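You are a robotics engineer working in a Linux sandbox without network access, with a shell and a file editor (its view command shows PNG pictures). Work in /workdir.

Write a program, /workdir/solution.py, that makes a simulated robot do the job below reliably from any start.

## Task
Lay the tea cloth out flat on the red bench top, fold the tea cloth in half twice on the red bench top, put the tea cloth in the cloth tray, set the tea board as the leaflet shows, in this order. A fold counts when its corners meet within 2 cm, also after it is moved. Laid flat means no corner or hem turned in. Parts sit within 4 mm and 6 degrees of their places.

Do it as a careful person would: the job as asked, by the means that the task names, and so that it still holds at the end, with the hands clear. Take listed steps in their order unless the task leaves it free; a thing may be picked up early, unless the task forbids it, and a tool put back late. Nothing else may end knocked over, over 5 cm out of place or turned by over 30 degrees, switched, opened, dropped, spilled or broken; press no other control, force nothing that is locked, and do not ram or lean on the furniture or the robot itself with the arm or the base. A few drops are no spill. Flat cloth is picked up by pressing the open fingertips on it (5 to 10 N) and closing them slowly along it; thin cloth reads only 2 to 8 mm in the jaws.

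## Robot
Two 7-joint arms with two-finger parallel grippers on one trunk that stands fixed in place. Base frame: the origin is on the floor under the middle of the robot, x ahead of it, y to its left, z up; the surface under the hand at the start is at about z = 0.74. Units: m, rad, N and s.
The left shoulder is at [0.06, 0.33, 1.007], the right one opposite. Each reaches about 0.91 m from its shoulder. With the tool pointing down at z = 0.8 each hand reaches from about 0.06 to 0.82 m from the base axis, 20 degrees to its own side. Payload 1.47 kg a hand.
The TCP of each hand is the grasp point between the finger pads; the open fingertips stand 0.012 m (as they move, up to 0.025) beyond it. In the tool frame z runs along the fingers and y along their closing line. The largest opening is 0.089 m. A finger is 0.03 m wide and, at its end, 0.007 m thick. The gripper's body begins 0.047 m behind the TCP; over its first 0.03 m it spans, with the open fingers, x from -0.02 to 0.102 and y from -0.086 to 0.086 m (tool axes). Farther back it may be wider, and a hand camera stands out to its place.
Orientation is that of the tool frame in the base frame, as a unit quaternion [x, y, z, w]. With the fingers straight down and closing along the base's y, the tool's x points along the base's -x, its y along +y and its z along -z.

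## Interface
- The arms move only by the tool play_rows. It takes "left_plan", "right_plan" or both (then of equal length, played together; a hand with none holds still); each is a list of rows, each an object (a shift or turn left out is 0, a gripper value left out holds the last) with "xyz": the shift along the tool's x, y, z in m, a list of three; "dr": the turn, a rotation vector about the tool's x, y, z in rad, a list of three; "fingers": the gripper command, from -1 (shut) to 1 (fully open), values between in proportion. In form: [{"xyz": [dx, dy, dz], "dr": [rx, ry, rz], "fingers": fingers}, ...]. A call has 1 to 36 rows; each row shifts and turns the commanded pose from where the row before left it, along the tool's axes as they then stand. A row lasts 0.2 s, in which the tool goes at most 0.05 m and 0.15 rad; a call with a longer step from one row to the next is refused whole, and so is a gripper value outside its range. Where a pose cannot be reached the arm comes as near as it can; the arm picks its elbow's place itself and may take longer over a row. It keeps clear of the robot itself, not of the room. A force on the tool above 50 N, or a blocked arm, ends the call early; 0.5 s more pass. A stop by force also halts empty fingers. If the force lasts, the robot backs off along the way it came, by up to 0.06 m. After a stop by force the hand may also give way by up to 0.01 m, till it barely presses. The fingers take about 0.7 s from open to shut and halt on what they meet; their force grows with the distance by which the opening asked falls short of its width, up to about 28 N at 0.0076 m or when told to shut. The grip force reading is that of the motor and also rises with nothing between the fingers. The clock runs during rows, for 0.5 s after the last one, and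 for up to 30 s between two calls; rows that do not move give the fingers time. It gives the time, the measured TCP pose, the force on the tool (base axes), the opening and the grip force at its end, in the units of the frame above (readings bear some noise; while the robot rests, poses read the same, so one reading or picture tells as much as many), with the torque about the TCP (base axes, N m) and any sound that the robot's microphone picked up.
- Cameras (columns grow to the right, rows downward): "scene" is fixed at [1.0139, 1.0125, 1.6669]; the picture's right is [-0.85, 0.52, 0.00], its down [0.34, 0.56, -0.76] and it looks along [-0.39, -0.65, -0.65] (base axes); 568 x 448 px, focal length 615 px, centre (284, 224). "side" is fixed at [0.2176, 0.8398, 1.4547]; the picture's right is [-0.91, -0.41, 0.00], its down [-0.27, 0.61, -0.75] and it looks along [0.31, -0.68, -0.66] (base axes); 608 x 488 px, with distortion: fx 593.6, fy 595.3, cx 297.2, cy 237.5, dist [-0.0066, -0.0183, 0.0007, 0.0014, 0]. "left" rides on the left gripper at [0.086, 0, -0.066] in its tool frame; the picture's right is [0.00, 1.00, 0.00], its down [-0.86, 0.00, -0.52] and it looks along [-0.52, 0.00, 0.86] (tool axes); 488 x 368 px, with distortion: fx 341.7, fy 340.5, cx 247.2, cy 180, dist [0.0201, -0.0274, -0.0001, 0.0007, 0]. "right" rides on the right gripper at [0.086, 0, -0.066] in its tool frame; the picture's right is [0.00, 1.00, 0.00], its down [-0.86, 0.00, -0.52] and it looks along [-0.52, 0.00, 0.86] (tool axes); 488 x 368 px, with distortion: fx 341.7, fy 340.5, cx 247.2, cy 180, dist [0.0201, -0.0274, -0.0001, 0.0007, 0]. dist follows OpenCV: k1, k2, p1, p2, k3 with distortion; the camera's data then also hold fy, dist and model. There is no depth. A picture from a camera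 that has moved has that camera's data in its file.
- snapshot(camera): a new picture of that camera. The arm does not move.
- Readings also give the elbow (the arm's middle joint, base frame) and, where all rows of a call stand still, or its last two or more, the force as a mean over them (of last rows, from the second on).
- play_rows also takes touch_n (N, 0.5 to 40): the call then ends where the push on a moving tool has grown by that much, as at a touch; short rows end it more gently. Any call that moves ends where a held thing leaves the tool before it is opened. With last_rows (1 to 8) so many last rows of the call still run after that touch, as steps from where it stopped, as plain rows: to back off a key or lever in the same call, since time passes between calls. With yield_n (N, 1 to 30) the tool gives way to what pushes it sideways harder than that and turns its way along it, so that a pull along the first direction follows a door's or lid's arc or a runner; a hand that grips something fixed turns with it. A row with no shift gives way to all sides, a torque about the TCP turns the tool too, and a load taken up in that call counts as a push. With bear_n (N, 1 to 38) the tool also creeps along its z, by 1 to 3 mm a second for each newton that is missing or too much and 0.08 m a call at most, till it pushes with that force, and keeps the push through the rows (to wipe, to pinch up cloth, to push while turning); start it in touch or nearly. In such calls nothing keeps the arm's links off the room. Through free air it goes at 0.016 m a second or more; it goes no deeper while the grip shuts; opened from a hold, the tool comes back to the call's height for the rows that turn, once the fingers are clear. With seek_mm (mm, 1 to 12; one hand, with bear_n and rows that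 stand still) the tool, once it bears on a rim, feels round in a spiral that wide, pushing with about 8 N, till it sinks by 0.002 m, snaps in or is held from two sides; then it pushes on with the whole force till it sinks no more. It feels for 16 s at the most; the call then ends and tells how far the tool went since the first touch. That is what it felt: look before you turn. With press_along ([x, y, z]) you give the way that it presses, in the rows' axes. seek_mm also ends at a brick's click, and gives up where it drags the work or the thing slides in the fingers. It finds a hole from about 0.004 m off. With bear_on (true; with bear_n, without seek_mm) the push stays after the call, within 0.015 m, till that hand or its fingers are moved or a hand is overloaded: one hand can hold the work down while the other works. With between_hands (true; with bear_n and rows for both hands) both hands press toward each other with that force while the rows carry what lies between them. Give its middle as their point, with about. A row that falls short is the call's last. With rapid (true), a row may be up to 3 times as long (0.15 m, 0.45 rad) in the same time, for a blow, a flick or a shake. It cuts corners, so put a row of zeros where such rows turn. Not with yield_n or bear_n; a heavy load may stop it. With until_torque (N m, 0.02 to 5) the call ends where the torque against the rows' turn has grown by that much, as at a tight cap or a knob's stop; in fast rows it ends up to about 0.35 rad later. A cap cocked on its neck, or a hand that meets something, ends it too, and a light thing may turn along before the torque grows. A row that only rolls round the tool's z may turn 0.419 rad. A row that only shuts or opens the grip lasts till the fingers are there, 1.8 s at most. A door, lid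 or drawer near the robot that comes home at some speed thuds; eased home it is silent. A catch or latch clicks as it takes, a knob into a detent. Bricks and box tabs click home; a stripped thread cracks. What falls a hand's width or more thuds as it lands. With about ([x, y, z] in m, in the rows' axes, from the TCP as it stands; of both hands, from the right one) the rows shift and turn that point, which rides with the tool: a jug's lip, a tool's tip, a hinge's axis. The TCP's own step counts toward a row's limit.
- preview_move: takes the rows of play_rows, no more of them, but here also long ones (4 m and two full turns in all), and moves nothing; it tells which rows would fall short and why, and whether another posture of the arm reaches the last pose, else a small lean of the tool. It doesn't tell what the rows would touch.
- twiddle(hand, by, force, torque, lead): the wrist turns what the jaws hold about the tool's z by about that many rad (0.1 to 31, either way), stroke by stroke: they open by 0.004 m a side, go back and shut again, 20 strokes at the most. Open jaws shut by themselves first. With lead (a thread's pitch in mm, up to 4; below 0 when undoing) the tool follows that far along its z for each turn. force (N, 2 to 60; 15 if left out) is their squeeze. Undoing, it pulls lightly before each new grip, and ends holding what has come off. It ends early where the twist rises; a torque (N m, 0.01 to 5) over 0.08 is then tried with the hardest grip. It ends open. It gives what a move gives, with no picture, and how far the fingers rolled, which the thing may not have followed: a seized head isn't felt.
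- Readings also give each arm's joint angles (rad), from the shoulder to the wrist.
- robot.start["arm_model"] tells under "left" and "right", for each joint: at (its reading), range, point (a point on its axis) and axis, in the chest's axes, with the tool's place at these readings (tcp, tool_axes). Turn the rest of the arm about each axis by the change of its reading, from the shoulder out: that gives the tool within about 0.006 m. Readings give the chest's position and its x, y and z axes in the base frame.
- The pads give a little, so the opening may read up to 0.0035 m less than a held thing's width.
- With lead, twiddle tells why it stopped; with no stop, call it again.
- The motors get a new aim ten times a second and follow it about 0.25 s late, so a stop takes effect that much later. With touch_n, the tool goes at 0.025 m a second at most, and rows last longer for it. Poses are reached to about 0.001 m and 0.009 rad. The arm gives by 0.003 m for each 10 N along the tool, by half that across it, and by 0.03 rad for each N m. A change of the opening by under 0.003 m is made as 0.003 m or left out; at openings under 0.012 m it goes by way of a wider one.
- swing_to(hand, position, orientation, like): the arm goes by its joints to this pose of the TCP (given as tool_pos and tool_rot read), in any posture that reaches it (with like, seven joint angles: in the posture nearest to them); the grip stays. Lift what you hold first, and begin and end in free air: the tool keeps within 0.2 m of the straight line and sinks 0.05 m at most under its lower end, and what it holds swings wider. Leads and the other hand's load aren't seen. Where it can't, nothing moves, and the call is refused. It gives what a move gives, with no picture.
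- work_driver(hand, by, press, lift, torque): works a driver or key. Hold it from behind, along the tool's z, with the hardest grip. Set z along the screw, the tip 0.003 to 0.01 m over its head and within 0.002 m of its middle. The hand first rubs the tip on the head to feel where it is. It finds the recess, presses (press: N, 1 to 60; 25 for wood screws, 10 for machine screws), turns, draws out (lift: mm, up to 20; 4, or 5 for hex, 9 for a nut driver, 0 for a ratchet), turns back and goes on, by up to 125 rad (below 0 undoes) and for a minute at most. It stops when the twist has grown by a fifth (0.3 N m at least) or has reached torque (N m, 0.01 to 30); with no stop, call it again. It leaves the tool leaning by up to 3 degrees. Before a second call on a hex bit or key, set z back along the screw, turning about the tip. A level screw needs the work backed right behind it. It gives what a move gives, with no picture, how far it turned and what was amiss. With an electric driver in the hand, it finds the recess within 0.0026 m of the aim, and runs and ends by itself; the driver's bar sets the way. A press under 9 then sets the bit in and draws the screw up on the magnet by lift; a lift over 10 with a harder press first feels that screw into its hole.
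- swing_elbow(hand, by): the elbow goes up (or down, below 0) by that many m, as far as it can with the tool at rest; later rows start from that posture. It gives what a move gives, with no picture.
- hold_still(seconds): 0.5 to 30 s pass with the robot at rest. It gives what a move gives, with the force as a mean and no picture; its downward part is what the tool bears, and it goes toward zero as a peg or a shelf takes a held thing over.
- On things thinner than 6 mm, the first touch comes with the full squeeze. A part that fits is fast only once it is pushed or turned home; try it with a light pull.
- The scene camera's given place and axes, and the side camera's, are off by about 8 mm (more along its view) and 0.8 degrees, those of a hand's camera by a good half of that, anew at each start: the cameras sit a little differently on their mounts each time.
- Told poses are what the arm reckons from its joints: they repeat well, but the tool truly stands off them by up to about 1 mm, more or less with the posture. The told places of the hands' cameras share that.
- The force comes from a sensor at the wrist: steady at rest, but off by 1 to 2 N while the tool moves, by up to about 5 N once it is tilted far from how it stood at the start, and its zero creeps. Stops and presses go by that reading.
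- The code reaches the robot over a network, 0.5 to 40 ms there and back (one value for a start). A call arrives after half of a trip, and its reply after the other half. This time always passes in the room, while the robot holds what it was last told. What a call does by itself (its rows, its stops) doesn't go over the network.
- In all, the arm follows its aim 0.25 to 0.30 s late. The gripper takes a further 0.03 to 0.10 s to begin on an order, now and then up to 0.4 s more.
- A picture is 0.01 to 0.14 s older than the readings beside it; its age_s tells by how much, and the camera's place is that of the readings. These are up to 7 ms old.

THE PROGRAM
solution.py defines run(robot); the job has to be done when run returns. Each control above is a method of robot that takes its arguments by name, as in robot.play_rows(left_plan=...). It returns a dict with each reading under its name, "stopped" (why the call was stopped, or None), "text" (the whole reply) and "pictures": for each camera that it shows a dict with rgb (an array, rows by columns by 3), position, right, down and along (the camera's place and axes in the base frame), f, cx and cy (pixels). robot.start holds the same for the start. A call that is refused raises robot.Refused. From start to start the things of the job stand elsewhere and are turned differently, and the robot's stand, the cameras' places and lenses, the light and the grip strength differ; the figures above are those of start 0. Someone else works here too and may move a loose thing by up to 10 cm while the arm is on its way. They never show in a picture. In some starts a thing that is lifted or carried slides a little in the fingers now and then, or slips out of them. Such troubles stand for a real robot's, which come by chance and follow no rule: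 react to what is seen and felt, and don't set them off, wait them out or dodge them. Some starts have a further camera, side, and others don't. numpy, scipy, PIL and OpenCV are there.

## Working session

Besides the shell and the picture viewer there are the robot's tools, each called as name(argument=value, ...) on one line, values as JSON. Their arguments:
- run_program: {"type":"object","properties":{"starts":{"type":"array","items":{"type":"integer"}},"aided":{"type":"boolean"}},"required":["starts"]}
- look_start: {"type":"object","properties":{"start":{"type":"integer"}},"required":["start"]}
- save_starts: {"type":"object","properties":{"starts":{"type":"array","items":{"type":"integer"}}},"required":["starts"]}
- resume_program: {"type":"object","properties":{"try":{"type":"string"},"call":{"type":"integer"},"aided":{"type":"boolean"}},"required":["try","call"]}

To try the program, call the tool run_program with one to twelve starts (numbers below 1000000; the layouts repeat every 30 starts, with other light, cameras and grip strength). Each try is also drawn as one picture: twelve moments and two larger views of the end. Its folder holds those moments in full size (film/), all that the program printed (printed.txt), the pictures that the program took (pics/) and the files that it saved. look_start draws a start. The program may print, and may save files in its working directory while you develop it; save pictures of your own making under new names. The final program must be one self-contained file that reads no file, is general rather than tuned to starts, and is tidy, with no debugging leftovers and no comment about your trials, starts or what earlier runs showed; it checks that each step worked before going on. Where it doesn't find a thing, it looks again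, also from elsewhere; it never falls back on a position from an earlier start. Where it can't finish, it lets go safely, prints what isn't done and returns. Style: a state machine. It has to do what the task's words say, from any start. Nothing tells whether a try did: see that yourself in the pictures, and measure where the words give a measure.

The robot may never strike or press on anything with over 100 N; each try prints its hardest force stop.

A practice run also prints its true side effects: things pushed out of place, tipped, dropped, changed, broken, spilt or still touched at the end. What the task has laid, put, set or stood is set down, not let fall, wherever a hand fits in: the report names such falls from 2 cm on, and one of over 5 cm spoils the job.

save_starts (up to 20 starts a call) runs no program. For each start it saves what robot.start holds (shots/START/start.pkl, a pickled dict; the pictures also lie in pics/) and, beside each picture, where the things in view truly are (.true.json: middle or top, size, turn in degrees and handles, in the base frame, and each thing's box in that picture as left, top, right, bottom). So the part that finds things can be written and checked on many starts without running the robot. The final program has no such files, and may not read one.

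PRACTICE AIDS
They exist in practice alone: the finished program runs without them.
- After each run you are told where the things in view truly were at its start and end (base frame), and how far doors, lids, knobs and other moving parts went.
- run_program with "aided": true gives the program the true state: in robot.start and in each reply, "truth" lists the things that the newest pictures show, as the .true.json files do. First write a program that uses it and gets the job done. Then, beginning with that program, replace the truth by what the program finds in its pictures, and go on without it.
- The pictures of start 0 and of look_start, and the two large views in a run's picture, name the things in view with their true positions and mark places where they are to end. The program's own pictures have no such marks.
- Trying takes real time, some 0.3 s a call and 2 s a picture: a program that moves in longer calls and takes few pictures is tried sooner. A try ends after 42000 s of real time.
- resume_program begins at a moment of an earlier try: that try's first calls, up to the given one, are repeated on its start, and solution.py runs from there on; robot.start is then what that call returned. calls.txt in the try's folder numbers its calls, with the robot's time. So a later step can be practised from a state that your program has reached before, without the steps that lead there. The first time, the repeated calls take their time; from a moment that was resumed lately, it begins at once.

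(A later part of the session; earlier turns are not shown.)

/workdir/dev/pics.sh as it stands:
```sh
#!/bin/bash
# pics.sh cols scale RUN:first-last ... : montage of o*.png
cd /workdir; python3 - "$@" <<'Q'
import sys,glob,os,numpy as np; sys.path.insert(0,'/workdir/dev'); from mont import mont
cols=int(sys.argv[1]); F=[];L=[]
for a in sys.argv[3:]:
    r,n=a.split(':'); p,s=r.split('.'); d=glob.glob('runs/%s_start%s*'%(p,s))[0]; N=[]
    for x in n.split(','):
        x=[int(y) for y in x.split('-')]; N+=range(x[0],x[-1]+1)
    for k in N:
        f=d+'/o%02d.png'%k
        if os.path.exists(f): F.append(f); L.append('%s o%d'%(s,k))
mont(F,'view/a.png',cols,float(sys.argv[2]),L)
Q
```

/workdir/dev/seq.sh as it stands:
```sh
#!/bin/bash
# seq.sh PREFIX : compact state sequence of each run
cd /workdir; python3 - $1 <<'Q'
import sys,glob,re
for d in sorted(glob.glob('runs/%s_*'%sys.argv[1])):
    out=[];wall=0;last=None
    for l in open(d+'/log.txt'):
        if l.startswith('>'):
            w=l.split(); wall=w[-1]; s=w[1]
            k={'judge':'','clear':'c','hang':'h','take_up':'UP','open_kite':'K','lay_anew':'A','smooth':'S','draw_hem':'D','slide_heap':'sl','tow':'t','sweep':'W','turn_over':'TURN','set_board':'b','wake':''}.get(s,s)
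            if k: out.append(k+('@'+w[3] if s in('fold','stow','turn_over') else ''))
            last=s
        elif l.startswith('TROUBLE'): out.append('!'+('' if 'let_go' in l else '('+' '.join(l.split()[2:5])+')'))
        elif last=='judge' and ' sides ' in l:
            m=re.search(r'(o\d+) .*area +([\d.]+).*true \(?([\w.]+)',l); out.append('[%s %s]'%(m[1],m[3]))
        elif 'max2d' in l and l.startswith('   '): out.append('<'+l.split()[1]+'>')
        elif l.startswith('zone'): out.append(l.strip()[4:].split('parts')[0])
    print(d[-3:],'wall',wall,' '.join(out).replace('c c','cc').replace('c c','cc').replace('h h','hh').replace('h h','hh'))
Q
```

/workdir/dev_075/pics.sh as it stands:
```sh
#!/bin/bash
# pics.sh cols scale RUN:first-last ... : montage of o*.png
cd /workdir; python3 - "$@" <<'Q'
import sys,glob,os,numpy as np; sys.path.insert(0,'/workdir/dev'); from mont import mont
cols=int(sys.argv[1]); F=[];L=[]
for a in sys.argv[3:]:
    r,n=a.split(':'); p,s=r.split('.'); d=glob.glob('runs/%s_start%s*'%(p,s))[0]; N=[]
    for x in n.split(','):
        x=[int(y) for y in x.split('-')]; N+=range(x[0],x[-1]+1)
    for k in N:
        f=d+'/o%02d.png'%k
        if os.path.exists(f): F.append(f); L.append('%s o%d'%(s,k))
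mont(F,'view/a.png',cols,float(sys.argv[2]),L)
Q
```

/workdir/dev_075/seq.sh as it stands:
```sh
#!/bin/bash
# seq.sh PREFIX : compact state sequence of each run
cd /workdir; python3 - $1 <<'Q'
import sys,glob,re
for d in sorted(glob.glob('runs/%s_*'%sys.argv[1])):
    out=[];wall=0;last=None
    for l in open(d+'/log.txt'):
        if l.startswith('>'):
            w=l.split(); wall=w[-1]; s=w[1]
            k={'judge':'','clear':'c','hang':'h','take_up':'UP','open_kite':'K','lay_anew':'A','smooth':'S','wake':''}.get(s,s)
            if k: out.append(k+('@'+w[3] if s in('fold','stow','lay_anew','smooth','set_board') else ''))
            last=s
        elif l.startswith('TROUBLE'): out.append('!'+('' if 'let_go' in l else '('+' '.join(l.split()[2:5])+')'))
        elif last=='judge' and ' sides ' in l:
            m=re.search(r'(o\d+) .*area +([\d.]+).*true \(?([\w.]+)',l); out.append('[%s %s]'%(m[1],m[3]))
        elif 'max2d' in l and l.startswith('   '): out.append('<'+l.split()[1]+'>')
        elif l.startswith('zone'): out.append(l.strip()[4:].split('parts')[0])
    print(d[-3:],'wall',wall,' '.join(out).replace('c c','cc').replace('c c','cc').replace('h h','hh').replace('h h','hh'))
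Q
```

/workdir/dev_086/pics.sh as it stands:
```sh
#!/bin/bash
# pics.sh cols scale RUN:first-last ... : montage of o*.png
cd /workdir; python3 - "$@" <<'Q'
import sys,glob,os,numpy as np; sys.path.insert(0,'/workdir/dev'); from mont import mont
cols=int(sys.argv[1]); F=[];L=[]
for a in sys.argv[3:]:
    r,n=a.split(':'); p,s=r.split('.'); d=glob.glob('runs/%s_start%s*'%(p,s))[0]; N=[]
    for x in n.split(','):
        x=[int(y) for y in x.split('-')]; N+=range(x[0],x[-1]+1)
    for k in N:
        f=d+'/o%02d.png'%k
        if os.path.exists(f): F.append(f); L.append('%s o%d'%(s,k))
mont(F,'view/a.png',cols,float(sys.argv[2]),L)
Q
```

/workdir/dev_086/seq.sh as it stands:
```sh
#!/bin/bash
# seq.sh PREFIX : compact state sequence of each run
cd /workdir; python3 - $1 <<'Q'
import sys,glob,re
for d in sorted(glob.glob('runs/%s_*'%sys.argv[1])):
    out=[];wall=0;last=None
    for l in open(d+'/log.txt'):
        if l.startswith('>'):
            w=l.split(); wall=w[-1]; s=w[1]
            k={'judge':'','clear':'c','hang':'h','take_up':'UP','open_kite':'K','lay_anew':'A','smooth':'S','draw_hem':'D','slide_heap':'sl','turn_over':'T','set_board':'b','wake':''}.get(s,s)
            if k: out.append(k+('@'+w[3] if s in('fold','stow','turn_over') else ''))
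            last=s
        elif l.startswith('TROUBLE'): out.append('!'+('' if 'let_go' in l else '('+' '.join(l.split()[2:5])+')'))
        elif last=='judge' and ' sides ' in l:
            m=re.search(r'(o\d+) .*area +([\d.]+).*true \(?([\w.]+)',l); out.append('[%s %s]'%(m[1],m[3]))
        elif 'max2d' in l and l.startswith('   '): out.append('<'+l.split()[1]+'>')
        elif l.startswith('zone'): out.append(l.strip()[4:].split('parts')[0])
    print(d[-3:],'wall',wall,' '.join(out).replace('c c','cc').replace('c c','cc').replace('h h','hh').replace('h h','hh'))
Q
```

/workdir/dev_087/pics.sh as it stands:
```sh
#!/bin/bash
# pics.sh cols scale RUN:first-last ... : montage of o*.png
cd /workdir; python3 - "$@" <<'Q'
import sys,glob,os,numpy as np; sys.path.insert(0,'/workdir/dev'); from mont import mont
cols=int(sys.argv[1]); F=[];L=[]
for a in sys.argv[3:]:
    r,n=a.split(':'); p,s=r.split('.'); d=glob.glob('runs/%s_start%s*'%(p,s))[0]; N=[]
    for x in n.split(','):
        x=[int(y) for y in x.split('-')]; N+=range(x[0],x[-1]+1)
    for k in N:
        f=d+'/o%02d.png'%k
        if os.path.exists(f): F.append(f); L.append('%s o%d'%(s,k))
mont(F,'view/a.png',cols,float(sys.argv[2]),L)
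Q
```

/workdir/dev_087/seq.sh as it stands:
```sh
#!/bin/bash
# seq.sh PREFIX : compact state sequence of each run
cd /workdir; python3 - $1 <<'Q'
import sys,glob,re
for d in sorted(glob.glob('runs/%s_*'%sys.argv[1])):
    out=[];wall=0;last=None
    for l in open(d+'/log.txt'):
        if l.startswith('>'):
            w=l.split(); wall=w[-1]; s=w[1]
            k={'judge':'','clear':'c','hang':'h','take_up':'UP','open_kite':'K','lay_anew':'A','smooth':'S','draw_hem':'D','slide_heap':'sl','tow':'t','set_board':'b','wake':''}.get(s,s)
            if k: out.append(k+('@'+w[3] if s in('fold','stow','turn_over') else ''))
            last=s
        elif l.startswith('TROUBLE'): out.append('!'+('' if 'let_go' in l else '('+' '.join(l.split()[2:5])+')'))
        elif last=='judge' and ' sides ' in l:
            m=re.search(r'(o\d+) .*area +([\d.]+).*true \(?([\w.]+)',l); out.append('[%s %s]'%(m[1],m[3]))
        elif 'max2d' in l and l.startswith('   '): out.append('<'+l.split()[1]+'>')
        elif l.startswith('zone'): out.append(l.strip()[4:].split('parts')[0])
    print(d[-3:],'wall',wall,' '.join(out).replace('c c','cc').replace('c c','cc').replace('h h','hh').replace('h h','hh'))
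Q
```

run_program(starts=[301,305,307,311,319,322,323,324,325,326,327,328], aided=true)

```text
start 301: the program ran to its end; ended at 1751 s after 870 calls; force stops 0; side effects: none; picture: runs/100_start301/film.png
truly, at the start (base frame, m): tea cloth middle [0.559, 0.227, 0.76], its own corners [[0.513, 0.313, 0.742], [0.502, 0.216, 0.742], [0.499, 0.16, 0.741], [0.644, 0.213, 0.741]], 24% lying open; red bench top top [0.675, 0.28, 0.74], turned -90.0 degrees; tray top [0.628, 0.624, 0.745], turned -96.0 degrees; tea board middle [0.4, 0.598, 0.751], turned -91.0 degrees; brewing pot middle [0.352, 0.044, 0.771], turned -131.0 degrees; leaf caddy middle [0.545, 0.119, 0.772], turned 142.0 degrees; tasting cup middle [0.385, 0.386, 0.759], turned 25.0 degrees; tasting cup middle [0.429, -0.111, 0.759], turned -3.0 degrees; tasting cup middle [0.518, -0.26, 0.759], turned 180.0 degrees; tasting cup middle [0.628, -0.046, 0.759], turned -149.0 degrees; tea strainer middle [0.575, 0.03, 0.762], turned 90.0 degrees; pot lid middle [0.382, 0.156, 0.755], turned -10.0 degrees; cloth tray middle [0.628, 0.624, 0.749], turned -96.0 degrees
truly, at the end (base frame, m): tea cloth middle [0.58, -0.003, 0.743], its own corners [[0.541, -0.156, 0.743], [0.74, -0.121, 0.744], [0.695, 0.165, 0.741], [0.48, 0.131, 0.748]], 84% lying open; red bench top top [0.675, 0.28, 0.74], turned -90.0 degrees; tray top [0.628, 0.624, 0.745], turned -96.0 degrees; tea board middle [0.4, 0.598, 0.751], turned -91.0 degrees; brewing pot middle [0.48, 0.84, 0.771], turned -36.0 degrees; leaf caddy middle [0.4, 0.9, 0.772], turned -56.0 degrees; tasting cup middle [0.385, 0.386, 0.759], turned 25.0 degrees; tasting cup middle [0.681, -0.28, 0.759], turned -31.0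 degrees; tasting cup middle [0.579, -0.28, 0.759], turned 178.0 degrees; tasting cup middle [0.379, 0.28, 0.759], turned -119.0 degrees; tea strainer middle [0.74, -0.18, 0.762], turned 67.0 degrees; pot lid middle [0.38, 0.8, 0.755], turned 71.0 degrees; cloth tray middle [0.628, 0.624, 0.749], turned -96.0 degrees
clear: the caddy cannot be taken
clear: the grip on the cup is not right

start 305: the program ran to its end; ended at 1242 s after 610 calls; force stops 0; side effects: none; picture: runs/100_start305/film.png
truly, at the start (base frame, m): tea cloth middle [0.573, 0.291, 0.756], its own corners [[0.555, 0.385, 0.747], [0.529, 0.293, 0.741], [0.51, 0.202, 0.741], [0.673, 0.295, 0.741]], 30% lying open; red bench top top [0.675, 0.28, 0.74], turned -90.0 degrees; tray top [0.64, 0.519, 0.745], turned -81.0 degrees; tea board middle [0.405, 0.591, 0.751], turned -94.0 degrees; brewing pot middle [0.52, 0.038, 0.771], turned -34.0 degrees; leaf caddy middle [0.507, -0.207, 0.772], turned -29.0 degrees; tasting cup middle [0.378, 0.143, 0.759], turned 106.0 degrees; tasting cup middle [0.688, 0.05, 0.759], turned -54.0 degrees; tasting cup middle [0.392, -0.092, 0.759], turned -167.0 degrees; tasting cup middle [0.519, -0.049, 0.759], turned -100.0 degrees; tea strainer middle [0.646, -0.054, 0.762], turned -55.0 degrees; pot lid middle [0.642, 0.194, 0.755], turned -4.0 degrees; cloth tray middle [0.64, 0.519, 0.749], turned -81.0 degrees
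truly, at the end (base frame, m): tea cloth middle [0.573, 0.027, 0.743], its own corners [[0.576, 0.23, 0.751], [0.496, 0.009, 0.765], [0.568, -0.172, 0.741], [0.713, 0.019, 0.742]], 87% lying open; red bench top top [0.675, 0.28, 0.74], turned -90.0 degrees; tray top [0.64, 0.519, 0.745], turned -81.0 degrees; tea board middle [0.405, 0.591, 0.751], turned -94.0 degrees; brewing pot middle [0.56, 0.74, 0.771], turned 45.0 degrees; leaf caddy middle [0.579, -0.279, 0.772], turned -39.0 degrees; tasting cup middle [0.339, 0.32, 0.759], turned 134.0 degrees; tasting cup middle [0.42, 0.28, 0.759], turned -39.0 degrees; tasting cup middle [0.34, 0.401, 0.759], turned -153.0 degrees; tasting cup middle [0.739, -0.18, 0.759], turned -120.0 degrees; tea strainer middle [0.419, 0.379, 0.762], turned -17.0 degrees; pot lid middle [0.5, 0.3, 0.755], turned 6.0 degrees; cloth tray middle [0.64, 0.519, 0.749], turned -81.0 degrees

start 307: the program ran to its end; ended at 1707 s after 876 calls; force stops 0; side effects: none; picture: runs/100_start307/film.png
truly, at the start (base frame, m): tea cloth middle [0.622, 0.405, 0.758], its own corners [[0.636, 0.487, 0.746], [0.574, 0.431, 0.743], [0.559, 0.336, 0.741], [0.704, 0.379, 0.741]], 22% lying open; red bench top top [0.725, 0.38, 0.74], turned -90.0 degrees; tray top [0.678, 0.738, 0.745], turned -79.0 degrees; tea board middle [0.45, 0.727, 0.751], turned -90.0 degrees; brewing pot middle [0.664, 0.238, 0.771], turned -24.0 degrees; leaf caddy middle [0.517, 0.163, 0.772], turned 164.0 degrees; tasting cup middle [0.624, 0.001, 0.759], turned 120.0 degrees; tasting cup middle [0.41, 0.315, 0.759], turned 118.0 degrees; tasting cup middle [0.536, 0.042, 0.759], turned 52.0 degrees; tasting cup middle [0.451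, -0.056, 0.759], turned 16.0 degrees; tea strainer middle [0.667, 0.098, 0.762], turned -138.0 degrees; pot lid middle [0.532, -0.077, 0.755], turned -9.0 degrees
truly, at the end (base frame, m): tea cloth middle [0.447, -0.013, 0.749], its own corners [[0.464, -0.146, 0.741], [0.511, 0.078, 0.745], [0.424, 0.134, 0.741], [0.493, -0.124, 0.741]], 43% lying open; red bench top top [0.725, 0.38, 0.74], turned -90.0 degrees; tray top [0.678, 0.738, 0.745], turned -79.0 degrees; tea board middle [0.45, 0.727, 0.751], turned -90.0 degrees; brewing pot middle [0.479, 0.421, 0.771], turned -3.0 degrees; leaf caddy middle [0.419, 0.5, 0.772], turned -150.0 degrees; tasting cup middle [0.52, 0.521, 0.759], turned 171.0 degrees; tasting cup middle [0.41, 0.315, 0.759], turned 118.0 degrees; tasting cup middle [0.54, 0.041, 0.759], turned 58.0 degrees; tasting cup middle [0.38, 0.92, 0.759], turned 122.0 degrees; tea strainer middle [0.379, 0.4, 0.762], turned -104.0 degrees; pot lid middle [0.481, 0.32, 0.755], turned 31.0 degrees
draw_hem: the left hand fell short
letting go: the left hand fell short
open_kite: a move was stopped: stopped in row 19 (left hand): the arm was blocked (arm near the other arm); the commanded pose is now the measured one
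hang: no tip of the hanging cloth shows

start 311: the program ran to its end; ended at 1251 s after 698 calls; force stops 0; side effects: none; picture: runs/100_start311/film.png
truly, at the start (base frame, m): tea cloth middle [0.628, 0.248, 0.76], its own corners [[0.579, 0.334, 0.744], [0.582, 0.239, 0.741], [0.6, 0.152, 0.741], [0.715, 0.278, 0.741]], 23% lying open; red bench top top [0.725, 0.23, 0.74], turned -90.0 degrees; tray top [0.764, 0.461, 0.745], turned -114.0 degrees; tea board middle [0.44, 0.548, 0.751], turned -83.0 degrees; brewing pot middle [0.592, -0.186, 0.771], turned -39.0 degrees; leaf caddy middle [0.444, -0.032, 0.772], turned 96.0 degrees; tasting cup middle [0.446, 0.089, 0.759], turned -67.0 degrees; tasting cup middle [0.57, -0.016, 0.759], turned 34.0 degrees; tasting cup middle [0.714, -0.028, 0.759], turned -129.0 degrees; tasting cup middle [0.719, 0.202, 0.759], turned -97.0 degrees; tea strainer middle [0.394, -0.115, 0.762], turned -55.0 degrees; pot lid middle [0.445, 0.21, 0.755], turned 55.0 degrees
truly, at the end (base frame, m): tea cloth middle [0.763, 0.453, 0.75], its own corners [[0.675, 0.412, 0.747], [0.671, 0.41, 0.749], [0.675, 0.409, 0.751], [0.679, 0.411, 0.746]], 26% lying open; red bench top top [0.725, 0.23, 0.74], turned -90.0 degrees; tray top [0.764, 0.461, 0.745], turned -114.0 degrees; tea board middle [0.434, 0.54, 0.751], turned -84.0 degrees; brewing pot middle [0.467, 0.59, 0.783], turned 60.0 degrees; leaf caddy middle [0.477, 0.495, 0.784], turned 161.0 degrees; tasting cup middle [0.388, 0.631, 0.771], turned 7.0 degrees; tasting cup middle [0.405, 0.44, 0.771], turned 125.0 degrees; tasting cup middle [0.393, 0.568, 0.771], turned -55.0 degrees; tasting cup middle [0.4, 0.504, 0.771], turned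 -24.0 degrees; tea strainer middle [0.468, 0.591, 0.8], turned 32.0 degrees; pot lid middle [0.468, 0.591, 0.825], turned 106.0 degrees

start 319: the program ran to its end; ended at 1466 s after 766 calls; force stops 0; side effects: none; picture: runs/100_start319/film.png
truly, at the start (base frame, m): tea cloth middle [0.513, 0.277, 0.772], its own corners [[0.499, 0.378, 0.741], [0.469, 0.29, 0.751], [0.454, 0.177, 0.789], [0.584, 0.296, 0.742]], 21% lying open; red bench top top [0.725, 0.33, 0.74], turned -90.0 degrees; tray top [0.743, 0.666, 0.745], turned -115.0 degrees; tea board middle [0.434, 0.589, 0.751], turned -85.0 degrees; brewing pot middle [0.489, 0.17, 0.771], turned 23.0 degrees; leaf caddy middle [0.42, 0.052, 0.772], turned -146.0 degrees; tasting cup middle [0.587, 0.095, 0.759], turned -42.0 degrees; tasting cup middle [0.496, -0.021, 0.759], turned -179.0 degrees; tasting cup middle [0.714, 0.193, 0.759], turned 167.0 degrees; tasting cup middle [0.615, -0.06, 0.759], turned -145.0 degrees; tea strainer middle [0.463, -0.167, 0.762], turned 120.0 degrees; pot lid middle [0.422, 0.328, 0.755], turned 110.0 degrees
truly, at the end (base frame, m): tea cloth middle [0.741, 0.676, 0.75], its own corners [[0.653, 0.627, 0.748], [0.658, 0.626, 0.746], [0.66, 0.625, 0.763], [0.654, 0.636, 0.76]], 25% lying open; red bench top top [0.725, 0.33, 0.74], turned -90.0 degrees; tray top [0.743, 0.666, 0.745], turned -115.0 degrees; tea board middle [0.425, 0.575, 0.751], turned -87.0 degrees; brewing pot middle [0.461, 0.626, 0.783], turned 153.0 degrees; leaf caddy middle [0.465, 0.53, 0.784], turned -72.0 degrees; tasting cup middle [0.385, 0.605, 0.771], turned -42.0 degrees; tasting cup middle [0.382, 0.669, 0.771], turned -83.0 degrees; tasting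 cup middle [0.392, 0.477, 0.771], turned -132.0 degrees; tasting cup middle [0.39, 0.54, 0.771], turned -32.0 degrees; tea strainer middle [0.462, 0.627, 0.8], turned -151.0 degrees; pot lid middle [0.463, 0.627, 0.825], turned 150.0 degrees
set_board: the caddy does not go into its place

start 322: the program ran to its end; ended at 1704 s after 826 calls; force stops 0; side effects: tc cloth on the floor; picture: runs/100_start322/film.png
truly, at the start (base frame, m): tea cloth middle [0.526, 0.188, 0.759], its own corners [[0.487, 0.269, 0.749], [0.472, 0.179, 0.741], [0.472, 0.111, 0.741], [0.598, 0.196, 0.743]], 24% lying open; red bench top top [0.675, 0.18, 0.74], turned -90.0 degrees; tray top [0.673, 0.527, 0.745], turned -121.0 degrees; tea board middle [0.397, 0.424, 0.751], turned -87.0 degrees; brewing pot middle [0.343, -0.074, 0.771], turned -16.0 degrees; leaf caddy middle [0.457, 0.013, 0.772], turned -32.0 degrees; tasting cup middle [0.677, -0.129, 0.759], turned -165.0 degrees; tasting cup middle [0.517, -0.233, 0.759], turned 42.0 degrees; tasting cup middle [0.376, -0.219, 0.759], turned -94.0 degrees; tasting cup middle [0.385, -0.331, 0.759], turned 144.0 degrees; tea strainer middle [0.639, 0.046, 0.762], turned -26.0 degrees; pot lid middle [0.337, 0.123, 0.755], turned 146.0 degrees; cloth tray middle [0.673, 0.527, 0.749], turned -121.0 degrees
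truly, at the end (base frame, m): tea cloth middle [0.335, -0.016, 0.01], its own corners [[0.311, 0.149, 0.001], [0.37, -0.036, 0.001], [0.266, -0.179, 0.001], [0.238, 0.003, 0.016]], 39% lying open; red bench top top [0.675, 0.18, 0.74], turned -90.0 degrees; tray top [0.673, 0.527, 0.745], turned -121.0 degrees; tea board middle [0.397, 0.424, 0.751], turned -87.0 degrees; brewing pot middle [0.344, -0.422, 0.771], turned -67.0 degrees; leaf caddy middle [0.4, 0.701, 0.772], turned 55.0 degrees; tasting cup middle [0.739, -0.181, 0.759], turned -170.0 degrees; tasting cup middle [0.578, -0.261, 0.759], turned 38.0 degrees; tasting cup middle [0.479, -0.341, 0.759], turned -115.0 degrees; tasting cup middle [0.385, -0.331, 0.759], turned 144.0 degrees; tea strainer middle [0.481, 0.641, 0.762], turned 37.0 degrees; pot lid middle [0.341, 0.621, 0.755], turned -127.0 degrees; cloth tray middle [0.673, 0.527, 0.749], turned -121.0 degrees
sweep: the left hand fell short

start 323: the program ran to its end; ended at 1294 s after 737 calls; force stops 0; side effects: none; picture: runs/100_start323/film.png
truly, at the start (base frame, m): tea cloth middle [0.511, 0.334, 0.759], its own corners [[0.506, 0.424, 0.746], [0.461, 0.354, 0.741], [0.454, 0.278, 0.745], [0.617, 0.339, 0.741]], 24% lying open; red bench top top [0.625, 0.33, 0.74], turned -90.0 degrees; tray top [0.669, 0.596, 0.745], turned -98.0 degrees; tea board middle [0.349, 0.627, 0.751], turned -93.0 degrees; brewing pot middle [0.589, 0.198, 0.771], turned 131.0 degrees; leaf caddy middle [0.319, -0.038, 0.772], turned -159.0 degrees; tasting cup middle [0.342, 0.333, 0.759], turned 35.0 degrees; tasting cup middle [0.342, -0.188, 0.759], turned -114.0 degrees; tasting cup middle [0.364, 0.126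, 0.759], turned 62.0 degrees; tasting cup middle [0.477, 0.017, 0.759], turned -6.0 degrees; tea strainer middle [0.501, -0.15, 0.762], turned -71.0 degrees; pot lid middle [0.358, 0.209, 0.755], turned 15.0 degrees
truly, at the end (base frame, m): tea cloth middle [0.674, 0.599, 0.75], its own corners [[0.59, 0.547, 0.749], [0.634, 0.579, 0.748], [0.592, 0.548, 0.75], [0.593, 0.547, 0.746]], 25% lying open; red bench top top [0.625, 0.33, 0.74], turned -90.0 degrees; tray top [0.671, 0.605, 0.745], turned -98.0 degrees; tea board middle [0.347, 0.618, 0.751], turned -93.0 degrees; brewing pot middle [0.387, 0.664, 0.783], turned -158.0 degrees; leaf caddy middle [0.381, 0.569, 0.784], turned -108.0 degrees; tasting cup middle [0.308, 0.588, 0.771], turned 93.0 degrees; tasting cup middle [0.305, 0.524, 0.771], turned -34.0 degrees; tasting cup middle [0.311, 0.652, 0.771], turned 149.0 degrees; tasting cup middle [0.314, 0.715, 0.771], turned 72.0 degrees; tea strainer middle [0.388, 0.665, 0.8], turned -25.0 degrees; pot lid middle [0.388, 0.666, 0.825], turned 82.0 degrees; cloth tray middle [0.671, 0.605, 0.749], turned -98.0 degrees
set_board: a move was stopped: stopped in row 10 (left hand): the held thing left the tool; the commanded pose is now the measured one
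set_board: the caddy does not go into its place

start 324: the program ran to its end; ended at 1713 s after 892 calls; force stops 1, the hardest at 73 N; side effects: none; picture: runs/100_start324/film.png
truly, at the start (base frame, m): tea cloth middle [0.564, 0.074, 0.756], its own corners [[0.572, 0.166, 0.745], [0.509, 0.107, 0.742], [0.489, 0.039, 0.751], [0.618, 0.04, 0.741]], 25% lying open; red bench top top [0.675, 0.08, 0.74], turned -90.0 degrees; tray top [0.604, 0.427, 0.745], turned -98.0 degrees; tea board middle [0.38, 0.402, 0.751], turned -89.0 degrees; brewing pot middle [0.358, -0.353, 0.771], turned -105.0 degrees; leaf caddy middle [0.76, -0.22, 0.772], turned 23.0 degrees; tasting cup middle [0.332, 0.196, 0.759], turned 97.0 degrees; tasting cup middle [0.605, -0.215, 0.759], turned 14.0 degrees; tasting cup middle [0.357, 0.045, 0.759], turned -95.0 degrees; tasting cup middle [0.635, -0.443, 0.759], turned -17.0 degrees; tea strainer middle [0.478, -0.196, 0.762], turned -110.0 degrees; pot lid middle [0.369, -0.26, 0.755], turned 165.0 degrees
truly, at the end (base frame, m): tea cloth middle [0.599, 0.42, 0.751], its own corners [[0.513, 0.372, 0.75], [0.532, 0.369, 0.754], [0.525, 0.35, 0.746], [0.526, 0.353, 0.747]], 26% lying open; red bench top top [0.675, 0.08, 0.74], turned -90.0 degrees; tray top [0.604, 0.431, 0.745], turned -98.0 degrees; tea board middle [0.381, 0.402, 0.751], turned -89.0 degrees; brewing pot middle [0.419, 0.451, 0.783], turned 1.0 degrees; leaf caddy middle [0.42, 0.354, 0.784], turned 85.0 degrees; tasting cup middle [0.341, 0.498, 0.771], turned 152.0 degrees; tasting cup middle [0.502, -0.1, 0.759], turned 28.0 degrees; tasting cup middle [0.343, 0.433, 0.771], turned -7.0 degrees; tasting cup middle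 [0.635, -0.443, 0.759], turned -17.0 degrees; tea strainer middle [0.419, 0.451, 0.8], turned -33.0 degrees; pot lid middle [0.419, 0.451, 0.825], turned -110.0 degrees; leaflet middle [0.875, 0.063, 0.873], turned -81.0 degrees; cloth tray middle [0.604, 0.431, 0.749], turned -98.0 degrees
sweep: a move was stopped: stopped in row 5 (right hand): the force on the tool passed its limit at 73 N (the readings are from after the stop); the commanded pose is now the measured one

start 325: the program ran to its end; ended at 1729 s after 853 calls; force stops 0; side effects: none; picture: runs/100_start325/film.png
truly, at the start (base frame, m): tea cloth middle [0.535, 0.108, 0.759], its own corners [[0.483, 0.192, 0.747], [0.488, 0.1, 0.741], [0.511, 0.005, 0.741], [0.618, 0.164, 0.741]], 23% lying open; red bench top top [0.675, 0.08, 0.74], turned -90.0 degrees; tray top [0.681, 0.317, 0.745], turned -104.0 degrees; tea board middle [0.38, 0.41, 0.751], turned -88.0 degrees; brewing pot middle [0.352, -0.065, 0.771], turned 36.0 degrees; leaf caddy middle [0.575, -0.282, 0.772], turned -20.0 degrees; tasting cup middle [0.657, -0.192, 0.759], turned -150.0 degrees; tasting cup middle [0.442, -0.268, 0.759], turned -45.0 degrees; tasting cup middle [0.537, -0.207, 0.759], turned 41.0 degrees; tasting cup middle [0.349, -0.247, 0.759], turned -170.0 degrees; tea strainer middle [0.471, -0.373, 0.762], turned 54.0 degrees; pot lid middle [0.635, -0.033, 0.755], turned 13.0 degrees; leaflet middle [0.857, -0.112, 0.873], turned -107.0 degrees
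truly, at the end (base frame, m): tea cloth middle [0.481, 0.007, 0.742], its own corners [[0.291, 0.088, 0.744], [0.399, -0.187, 0.741], [0.67, -0.075, 0.741], [0.559, 0.192, 0.763]], 99% lying open; red bench top top [0.675, 0.08, 0.74], turned -90.0 degrees; tray top [0.681, 0.317, 0.745], turned -104.0 degrees; tea board middle [0.38, 0.41, 0.751], turned -88.0 degrees; brewing pot middle [0.64, 0.541, 0.771], turned 106.0 degrees; leaf caddy middle [0.575, -0.282, 0.772], turned -20.0 degrees; tasting cup middle [0.681, -0.42, 0.759], turned 167.0 degrees; tasting cup middle [0.42, -0.461, 0.759], turned -74.0 degrees; tasting cup middle [0.581, -0.38, 0.759], turned 44.0 degrees; tasting cup middle [0.344, -0.361, 0.759], turned 169.0 degrees; tea strainer middle [0.471, -0.373, 0.762], turned 54.0 degrees; pot lid middle [0.519, 0.5, 0.755], turned 66.0 degrees
clear: the grip on the pot is not right
fold: the short side was not taken whole

start 326: the program ran to its end; ended at 1687 s after 852 calls; force stops 0; side effects: none; picture: runs/100_start326/film.png
truly, at the start (base frame, m): tea cloth middle [0.506, 0.021, 0.76], its own corners [[0.474, 0.107, 0.746], [0.467, 0.01, 0.741], [0.492, -0.084, 0.741], [0.573, 0.053, 0.741]], 19% lying open; red bench top top [0.675, -0.02, 0.74], turned -90.0 degrees; tray top [0.704, 0.314, 0.745], turned -92.0 degrees; tea board middle [0.396, 0.25, 0.751], turned -81.0 degrees; brewing pot middle [0.436, -0.248, 0.771], turned 36.0 degrees; leaf caddy middle [0.429, -0.158, 0.772], turned 171.0 degrees; tasting cup middle [0.565, -0.183, 0.759], turned 76.0 degrees; tasting cup middle [0.345, -0.409, 0.759], turned 12.0 degrees; tasting cup middle [0.568, -0.253, 0.759], turned 91.0 degrees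; tasting cup middle [0.327, -0.133, 0.759], turned 22.0 degrees; tea strainer middle [0.648, -0.229, 0.762], turned 40.0 degrees; pot lid middle [0.525, -0.391, 0.755], turned -57.0 degrees; cloth tray middle [0.704, 0.314, 0.749], turned -92.0 degrees
truly, at the end (base frame, m): tea cloth middle [0.575, -0.14, 0.746], its own corners [[0.668, 0.04, 0.743], [0.428, -0.059, 0.744], [0.47, -0.303, 0.741], [0.647, -0.202, 0.743]], 70% lying open; red bench top top [0.675, -0.02, 0.74], turned -90.0 degrees; tray top [0.704, 0.314, 0.745], turned -92.0 degrees; tea board middle [0.396, 0.25, 0.751], turned -81.0 degrees; brewing pot middle [0.498, 0.439, 0.771], turned 108.0 degrees; leaf caddy middle [0.419, 0.499, 0.772], turned -111.0 degrees; tasting cup middle [0.62, -0.48, 0.759], turned 46.0 degrees; tasting cup middle [0.341, -0.46, 0.759], turned 3.0 degrees; tasting cup middle [0.521, -0.461, 0.759], turned 125.0 degrees; tasting cup middle [0.338, 0.439, 0.759], turned 103.0 degrees; tea strainer middle [0.679, -0.38, 0.762], turned -8.0 degrees; pot lid middle [0.582, -0.38, 0.755], turned -56.0 degrees
fold: the short side was not taken whole
open_kite: the cloth does not open from this corner
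draw_hem: the left hand fell short

start 327: the program ran to its end; ended at 1564 s after 811 calls; force stops 0; side effects: none; picture: runs/100_start327/film.png
truly, at the start (base frame, m): tea cloth middle [0.516, 0.282, 0.759], its own corners [[0.504, 0.376, 0.744], [0.46, 0.3, 0.744], [0.454, 0.199, 0.741], [0.634, 0.306, 0.741]], 28% lying open; red bench top top [0.625, 0.28, 0.74], turned -90.0 degrees; tray top [0.606, 0.6, 0.745], turned -94.0 degrees; tea board middle [0.342, 0.6, 0.751], turned -86.0 degrees; brewing pot middle [0.572, -0.035, 0.771], turned -6.0 degrees; leaf caddy middle [0.459, 0.013, 0.772], turned -119.0 degrees; tasting cup middle [0.296, -0.093, 0.759], turned 174.0 degrees; tasting cup middle [0.317, 0.234, 0.759], turned 19.0 degrees; tasting cup middle [0.366, 0.041, 0.759], turned -64.0 degrees; tasting cup middle [0.283, 0.109, 0.759], turned -162.0 degrees; tea strainer middle [0.472, -0.129, 0.762], turned 133.0 degrees; pot lid middle [0.327, 0.311, 0.755], turned -24.0 degrees; cloth tray middle [0.606, 0.6, 0.749], turned -94.0 degrees
truly, at the end (base frame, m): tea cloth middle [0.606, 0.603, 0.751], its own corners [[0.535, 0.534, 0.746], [0.535, 0.536, 0.748], [0.534, 0.535, 0.75], [0.546, 0.535, 0.752]], 24% lying open; red bench top top [0.625, 0.28, 0.74], turned -90.0 degrees; tray top [0.606, 0.605, 0.745], turned -94.0 degrees; tea board middle [0.342, 0.599, 0.751], turned -86.0 degrees; brewing pot middle [0.376, 0.65, 0.783], turned 128.0 degrees; leaf caddy middle [0.384, 0.554, 0.784], turned -58.0 degrees; tasting cup middle [0.311, 0.499, 0.771], turned -111.0 degrees; tasting cup middle [0.296, 0.691, 0.771], turned 102.0 degrees; tasting cup middle [0.302, 0.627, 0.771], turned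 24.0 degrees; tasting cup middle [0.307, 0.563, 0.771], turned -45.0 degrees; tea strainer middle [0.376, 0.65, 0.8], turned -129.0 degrees; pot lid middle [0.375, 0.65, 0.825], turned 31.0 degrees; cloth tray middle [0.606, 0.605, 0.749], turned -94.0 degrees
set_board: the pot does not go into its place

start 328: the program ran to its end; ended at 1555 s after 876 calls; force stops 0; side effects: none; picture: runs/100_start328/film.png
truly, at the start (base frame, m): tea cloth middle [0.562, 0.1, 0.757], its own corners [[0.577, 0.195, 0.743], [0.512, 0.129, 0.741], [0.49, 0.04, 0.741], [0.669, 0.096, 0.741]], 25% lying open; red bench top top [0.675, 0.08, 0.74], turned -90.0 degrees; tray top [0.703, 0.423, 0.745], turned -68.0 degrees; tea board middle [0.369, 0.37, 0.751], turned -89.0 degrees; brewing pot middle [0.55, -0.251, 0.771], turned 57.0 degrees; leaf caddy middle [0.358, 0.108, 0.772], turned 148.0 degrees; tasting cup middle [0.349, -0.052, 0.759], turned 163.0 degrees; tasting cup middle [0.37, -0.362, 0.759], turned 101.0 degrees; tasting cup middle [0.463, -0.113, 0.759], turned -127.0 degrees; tasting cup middle [0.65, -0.141, 0.759], turned -133.0 degrees; tea strainer middle [0.453, -0.296, 0.762], turned -172.0 degrees; pot lid middle [0.394, -0.203, 0.755], turned -98.0 degrees; cloth tray middle [0.703, 0.423, 0.749], turned -68.0 degrees
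truly, at the end (base frame, m): tea cloth middle [0.695, 0.424, 0.749], its own corners [[0.602, 0.458, 0.748], [0.603, 0.458, 0.749], [0.602, 0.452, 0.75], [0.603, 0.458, 0.746]], 26% lying open; red bench top top [0.675, 0.08, 0.74], turned -90.0 degrees; tray top [0.703, 0.423, 0.745], turned -68.0 degrees; tea board middle [0.354, 0.366, 0.751], turned -87.0 degrees; brewing pot middle [0.389, 0.416, 0.783], turned 143.0 degrees; leaf caddy middle [0.394, 0.319, 0.784], turned -173.0 degrees; tasting cup middle [0.311, 0.461, 0.771], turned -118.0 degrees; tasting cup middle [0.315, 0.396, 0.771], turned -119.0 degrees; tasting cup middle [0.321, 0.269, 0.771], turned -137.0 degrees; tasting cup middle [0.318, 0.333, 0.771], turned -117.0 degrees; tea strainer middle [0.391, 0.415, 0.8], turned -84.0 degrees; pot lid middle [0.391, 0.414, 0.825], turned -24.0 degrees
clear: a move was stopped: stopped in row 6 (right hand): the held thing left the tool; the commanded pose is now the measured one
set_board: the pot does not go into its place
set_board: a move was stopped: stopped in row 9 (left hand): the held thing left the tool; the commanded pose is now the measured one
```

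```bash
cd /workdir; mkdir -p dev_100; cp dev/m_*.py dev_100/; dev/seq.sh 100 | sed 's/b b/bb/g; s/b b/bb/g'
```

```text
301 wall 2865  [.48 .  ] near .275 far .795  ccccc !(caddy cannot be) survey cc !(grip on the) survey ccc [o1 0.24] sl [o2 0.28] D [o3 0.45] D [o4 0.46] A [o5 0.74] t [o6 0.96] S [o7 0.9] t [o8 0.93] t [o9 0.94] W [o10 0.92] S [o11 0.91] t [o12 0.94] W [o13 0.81] S [o14 0.92] TURN@505 [o15 0.83] S [o16 0.81] S [o17 0.84] t [o18 0.86] t [o19 0.85] W [o20 0.84] t [o21 0.85] W [o22 0.84] sl [o23 0.84] TURN@684 [o24 0.81] S [o25 0.83] S [o26 0.84] t [o27 0.85] S [o28 0.84] S [o29 0.82] t [o30 0.83] t [o31 0.84] W
305 wall 2009  [.48 .  ] near .27 far .79  cccccccc shift_heap survey cc [o2 0.22] D [o3 0.29] D [o4 0.39] D [o5 0.46] D [o6 0.53] D [o7 0.55] D [o8 0.59] t [o9 0.63] t [o10 0.71] t [o11 0.75] t [o12 0.75] A [o13 0.86] S [o14 0.85] t [o15 0.88] t [o16 0.94] S [o17 0.88] t [o18 0.92] t [o19 0.94] W [o20 0.53] sl [o21 0.67] t [o22 0.81] S [o23 0.85] S [o24 0.87] t
307 wall 4110  [ .525 -.01 ] near .325 far .775  cccccc shift_heap survey c shift_heap survey cc shift_heap survey c [o4 0.28] sl [o5 0.28] sl [o6 0.28] D [o7 0.42] D !(left hand fell) ! [o8 0.31] D [o9 0.39] A [o10 0.8] S [o11 0.76] t [o12 0.76] A [o13 0.74] t [o14 0.73] t [o15 0.75] D [o16 0.75] UP h K !(move was stopped:) [o18 0.42] D [o19 0.53] D [o20 0.54] D [o21 0.68] t [o22 0.72] t [o23 0.72] t [o24 0.72] D [o25 0.62] A [o26 0.66] UP h !(tip of the) [o27 0.24] UP h K K K [o32 0.35] sl [o33 0.35] sl [o34 0.35] A [o35 0.41] D [o36 0.4] A [o37 0.47] D [o38 0.46] A [o39 0.43] D [o40 0.43] D
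311 wall 2111  [ .53  -.055] near .33 far .8  cccccccc shift_heap survey cc [o2 0.27] sl [o3 0.27] sl [o4 0.27] D [o5 0.41] A [o6 0.73] t [o7 0.84] S [o8 0.94] S [o9 0.97] S [o10 0.99] S [o11 0.99] fold@391 <13> stow@435 <13> judge_tray <8> survey bbbbbbbbbbb
319 wall 3097  [ .525 -.08 ] near .325 far .9  cccccccc [o1 0.28] sl [o2 0.28] sl [o3 0.28] sl [o4 0.28] D [o5 0.28] D [o6 0.28] D [o7 0.28] UP hhh K [o10 0.74] t [o11 0.77] t [o12 0.79] t [o13 0.79] t [o14 0.79] D [o15 0.66] A [o16 0.94] S [o17 0.99] fold@439 <14> stow@482 <14> judge_tray <13> survey bbbb !(caddy does not) survey bbbbbb
322 wall 2843  [.48  .035] near .27 far .835  cccccccc [o1 0.24] sl [o2 0.27] D [o3 0.51] A [o4 0.88] S [o5 0.91] S [o6 1.0] S [o7 0.99] t [o8 0.99] S [o9 0.95] t [o10 0.97] W [o11 1.0] t [o12 1.0] W [o13 0.95] TURN@419 [o14 0.78] t [o15 0.79] A [o16 0.84] S [o17 0.92] S [o18 1.0] S [o19 1.0] t [o20 1.0] S [o21 1.0] t [o22 1.0] W [o23 1.0] t [o24 0.99] W [o25 0.93] TURN@668 [o26 0.83] S [o27 0.84] t [o28 0.83] t [o29 0.83] W [o30 0.84] S [o31 0.85] t [o32 0.85] W !(left hand fell)
323 wall 2146  [ .455 -.05 ] near .22 far .675  cccccccc [o1 0.24] sl [o2 0.26] D [o3 0.53] A [o4 0.9] S [o5 0.99] S [o6 1.0] fold@275 <50> stow@319 <50> judge_tray <54> survey bbb !(move was stopped:) survey bbbb !(caddy does not) survey bbbbbbb
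324 wall 3098  [.48 .06] near .275 far .76  ccccc [o1 0.25] D [o2 0.43] A [o3 0.66] t [o4 0.79] t [o5 0.88] S [o6 0.91] t [o7 0.93] S [o8 0.91] t [o9 0.92] t [o10 0.95] W [o11 0.89] S [o12 0.92] t [o13 0.93] W !(move was stopped:) [o14 0.41] sl [o15 0.44] D [o16 0.41] D [o17 0.34] A [o18 0.58] D [o19 0.58] A [o20 0.91] S [o21 0.97] S [o22 0.98] S [o23 0.98] fold@557 <32> stow@601 <32> judge_tray <25> survey bbbbbbbbbbbb
325 wall 3212  [.475 .005] near .27 far .74  cccccc !(grip on the) survey cc [o1 0.23] sl [o2 0.27] D [o3 0.48] A [o4 0.77] t [o5 0.92] S [o6 0.99] S [o7 0.99] fold@324 !(short side was) [o12 0.29] sl [o13 0.31] D [o14 0.38] D [o15 0.33] sl [o16 0.35] D [o17 0.38] A [o18 0.34] D [o19 0.4] A [o20 0.81] S [o21 0.95] S [o22 0.95] S [o23 0.98] t [o24 0.96] t [o25 0.96] W [o26 0.36] sl [o27 0.66] t [o28 0.7] t [o29 0.84] S [o30 0.84] t [o31 0.86] t [o32 0.86] W [o33 0.95] S [o34 0.99] S [o35 0.99] t [o36 0.93] sl [o37 0.97] S
326 wall 3708  [ .48  -.095] near .275 far .72  ccccccccc [o1 0.19] sl [o2 0.23] D [o3 0.41] A [o4 0.7] t [o5 0.87] S [o6 0.92] S [o7 0.99] fold@308 !(short side was) [o12 0.29] sl [o13 0.33] D [o14 0.38] D [o15 0.38] D [o16 0.38] D [o17 0.36] UP hhhhh K K K K !(cloth does not) [o23 0.29] sl [o24 0.29] D [o25 0.47] D !(left hand fell) [o26 0.45] D [o27 0.44] D [o28 0.51] D [o29 0.5] A [o30 0.76] t [o31 0.92] S [o32 0.9] t [o33 0.91] t [o34 0.93] W [o35 0.7] t
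327 wall 2519  [ .43  -.015] near .23 far .655  cccccccc [o1 0.28] sl [o2 0.39] A [o3 0.37] D [o4 0.6] A [o5 0.83] S [o6 0.92] S [o7 0.92] S [o8 0.9] t [o9 0.91] t [o10 0.98] S [o11 0.92] S [o12 0.99] fold@395 <13> stow@438 <13> judge_tray <12> survey b !(pot does not) survey bbbbbbbbbbbbb
328 wall 2367  [.485 .005] near .28500000000000003 far .74  ccc !(move was stopped:) survey cccccc [o1 0.25] sl [o2 0.28] D [o3 0.5] A [o4 0.89] S [o5 0.96] S [o6 0.98] S [o7 1.0] fold@357 <10> stow@402 <10> judge_tray <6> survey bb !(pot does not) survey bbbbbb !(move was stopped:) survey bbbbbbbbb
```

```bash
cd /workdir; tail -22 runs/100_start305/log.txt | cut -c1-220; echo; grep -E 'sides' runs/100_start322/log.txt | cut -c1-170; tail -12 runs/100_start322/log.txt | cut -c1-200
```

```text
   pulled .060 | l [ .698 -.013  .741] w0.0 | r [ .531 -.031  .742] w0.0 
> judge call 606 t 1232.2 wall 2002
  o24 sides [284 270 283 296] area .877 cuts [46  4 17  6] dent 43 true (0.87 array([252 235 196 240]) array([402 218]))
hem cost 4.77
hem cost 4.77
> tow call 610 t 1241.5 wall 2009
Traceback (most recent call last):
  File "solution.py" line 2229 in run
    try: Job(Counted(robot)).work()
         ~~~~~~~~~~~~~~~~~~~~~~~~^^
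  File "solution.py" line 1894 in work
    state = getattr(self state)()
  File "solution.py" line 1993 in tow
    way = self.spreader.tow(self.sight self.towed)
  File "solution.py" line 1608 in tow
    ways run = self.slide_way(sight sight.inner way np.sqrt(max(TOW_RANGE ** 2 - (off @ across(way)) ** 2 0)) - off @ way)
                ~~~~~~~~~~~~~~^^^^^^^^^^^^^^^^^^^^^^^^^^^^^^^^^^^^^^^^^^^^^^^^^^^^^^^^^^^^^^^^^^^^^^^^^^^^^^^^^^^^^^^^^^^^^^^^^
  File "solution.py" line 1562 in slide_way
    free = (room > np.minimum(room[0] - .002 .008)).all(1)
                              ~~~~^^^
IndexError: index 0 is out of bounds for axis 0 with size 0


  o1 sides [152 119 149 185] area .237 cuts [ 2  7 23 34] dent 27 true (0.24 array([133  92  68 152]) array([159 127]))
  o2 sides [152 104 172 206] area .267 cuts [-1  2 22 20] dent 22 true (0.27 array([139  89  81 199]) array([169 159]))
  o3 sides [148 227 316 227] area .512 cuts [33 11 21  4] dent 30 true (0.51 array([188  88 243 281]) array([313 214]))
  o4 sides [293 275 262 279] area .884 cuts [ 4  7 15  4] dent 8 true (0.88 array([267 287 269 240]) array([396 352]))
  o5 sides [290 281 276 285] area .923 cuts [ 6  4 14  0] dent 3 true (0.91 array([267 287 285 260]) array([390 386]))
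  o6 sides [296 292 291 294] area .998 cuts [ 5  3 16  1] dent 2 true (1.0 array([281 291 295 276]) array([420 388]))
  o7 sides [296 294 293 295] area 1.004 cuts [ 6  5 14  4] dent 2 true (0.99 array([280 292 296 277]) array([420 389]))
  o8 sides [289 292 299 291] area .989 cuts [ 5  3 10  2] dent 9 true (0.99 array([278 290 295 278]) array([418 388]))
  o9 sides [282 285 288 292] area .953 cuts [ 5  3 15  2] dent 4 true (0.95 array([277 285 284 275]) array([398 395]))
  o10 sides [287 284 297 286] area .959 cuts [ 7  3 14  8] dent 12 true (0.97 array([277 285 288 274]) array([403 391]))
  o11 sides [297 295 294 296] area 1.011 cuts [ 6  7 16  2] dent 4 true (1.0 array([281 295 295 277]) array([420 392]))
  o12 sides [293 296 293 298] area 1.007 cuts [ 4  6 15  2] dent 3 true (1.0 array([280 293 295 278]) array([418 391]))
  o13 sides [294 292 282 286] area .965 cuts [ 5  5 17  2] dent 6 true (0.95 array([274 293 293 268]) array([403 394]))
  o14 sides [220 271 257 300] area .775 cuts [19  0  6  2] dent 23 true (0.78 array([207 295 206 213]) array([347 301]))
  o15 sides [243 257 253 303] area .789 cuts [17  8  6  7] dent 23 true (0.79 array([206 296 205 214]) array([348 299]))
  o16 sides [255 293 261 285] area .844 cuts [ 5  3 16 10] dent 31 true (0.84 array([266 280 256 261]) array([385 366]))
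  o17 sides [276 288 292 277] area .928 cuts [14  5  3 10] dent 5 true (0.92 array([271 280 291 278]) array([421 369]))
  o18 sides [294 296 293 294] area 1.003 cuts [ 5  5  4 13] dent 2 true (1.0 array([280 294 295 282]) array([414 399]))
  o19 sides [294 296 295 295] area 1.008 cuts [ 4  4  5 13] dent 2 true (1.0 array([281 295 295 282]) array([417 398]))
  o20 sides [297 292 296 294] area 1.002 cuts [ 4  3  8 10] dent 15 true (1.0 array([281 294 293 282]) array([418 395]))
  o21 sides [296 296 295 294] area 1.010 cuts [ 5  3  5 13] dent 2 true (1.0 array([280 295 296 283]) array([417 399]))
  o22 sides [294 296 295 293] area 1.006 cuts [ 3  3  6 14] dent 2 true (1.0 array([280 295 296 281]) array([415 399]))
  o23 sides [295 295 295 296] area 1.010 cuts [ 6  4  6 11] dent 2 true (1.0 array([289 296 296 290]) array([419 409]))
  o24 sides [286 296 297 294] area .991 cuts [12  3  6  9] dent 16 true (0.99 array([287 293 297 289]) array([420 404]))
  o25 sides [279 281 293 286] area .939 cuts [ 7  3 10  8] dent 3 true (0.93 array([284 293 282 279]) array([420 383]))
  o26 sides [285 255 295 247] area .840 cuts [ 8  4 12  5] dent 4 true (0.83 array([193 259 204 280]) array([361 306]))
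  o27 sides [288 245 298 250] area .837 cuts [ 4  7 14  3] dent 6 true (0.84 array([192 278 205 280]) array([351 333]))
  o28 sides [281 254 294 252] area .841 cuts [ 8  7 14  5] dent 4 true (0.83 array([192 274 204 278]) array([351 327]))
  o29 sides [278 252 295 255] area .837 cuts [ 6  7 15  2] dent 7 true (0.83 array([193 262 198 276]) array([349 315]))
  o30 sides [279 260 290 254] area .845 cuts [ 5  6 14  4] dent 3 true (0.84 array([193 275 224 271]) array([356 330]))
  o31 sides [284 247 293 256] area .834 cuts [ 4  5 13  3] dent 9 true (0.85 array([191 286 235 276]) array([342 361]))
  o32 sides [286 261 299 249] area .855 cuts [-11   5  14   7] dent 17 true (0.85 array([192 287 231 278]) array([346 359]))
hem cost .46
hem cost 5.55
hem cost .46
hem cost 6.05
> sweep call 807 t 1664.0 wall 2753
   pulled .030 | l [.511 .171 .741] w0.0 | r [ .304 -.019  .742] w0.0 
   swept | l [.569 .22  .741] w0.0 | r [ .311 -.013  .741] w0.0 
SHORT left [ .565  .213  .89  -.872 -.041 -.023] [ .576  .23   .896 -.872 -.041 -.023] [-2.025 -.531 2.046 1.861 .552 1.127 2.075]
TROUBLE the left hand fell short [.576 .23  .896] [ .303 -.019  .886] call 818
straighten left [-2.087  .738  1.981] [.421 .58  1.079]
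straighten right [ .143 -.269  .747] [ .303 -.02   .901]
> judge call 826 t 1704.0 wall 2843
```

```bash
cd /workdir; dev/pics.sh 7 0.62 100.322:4-24
```

```text
(no output)
```

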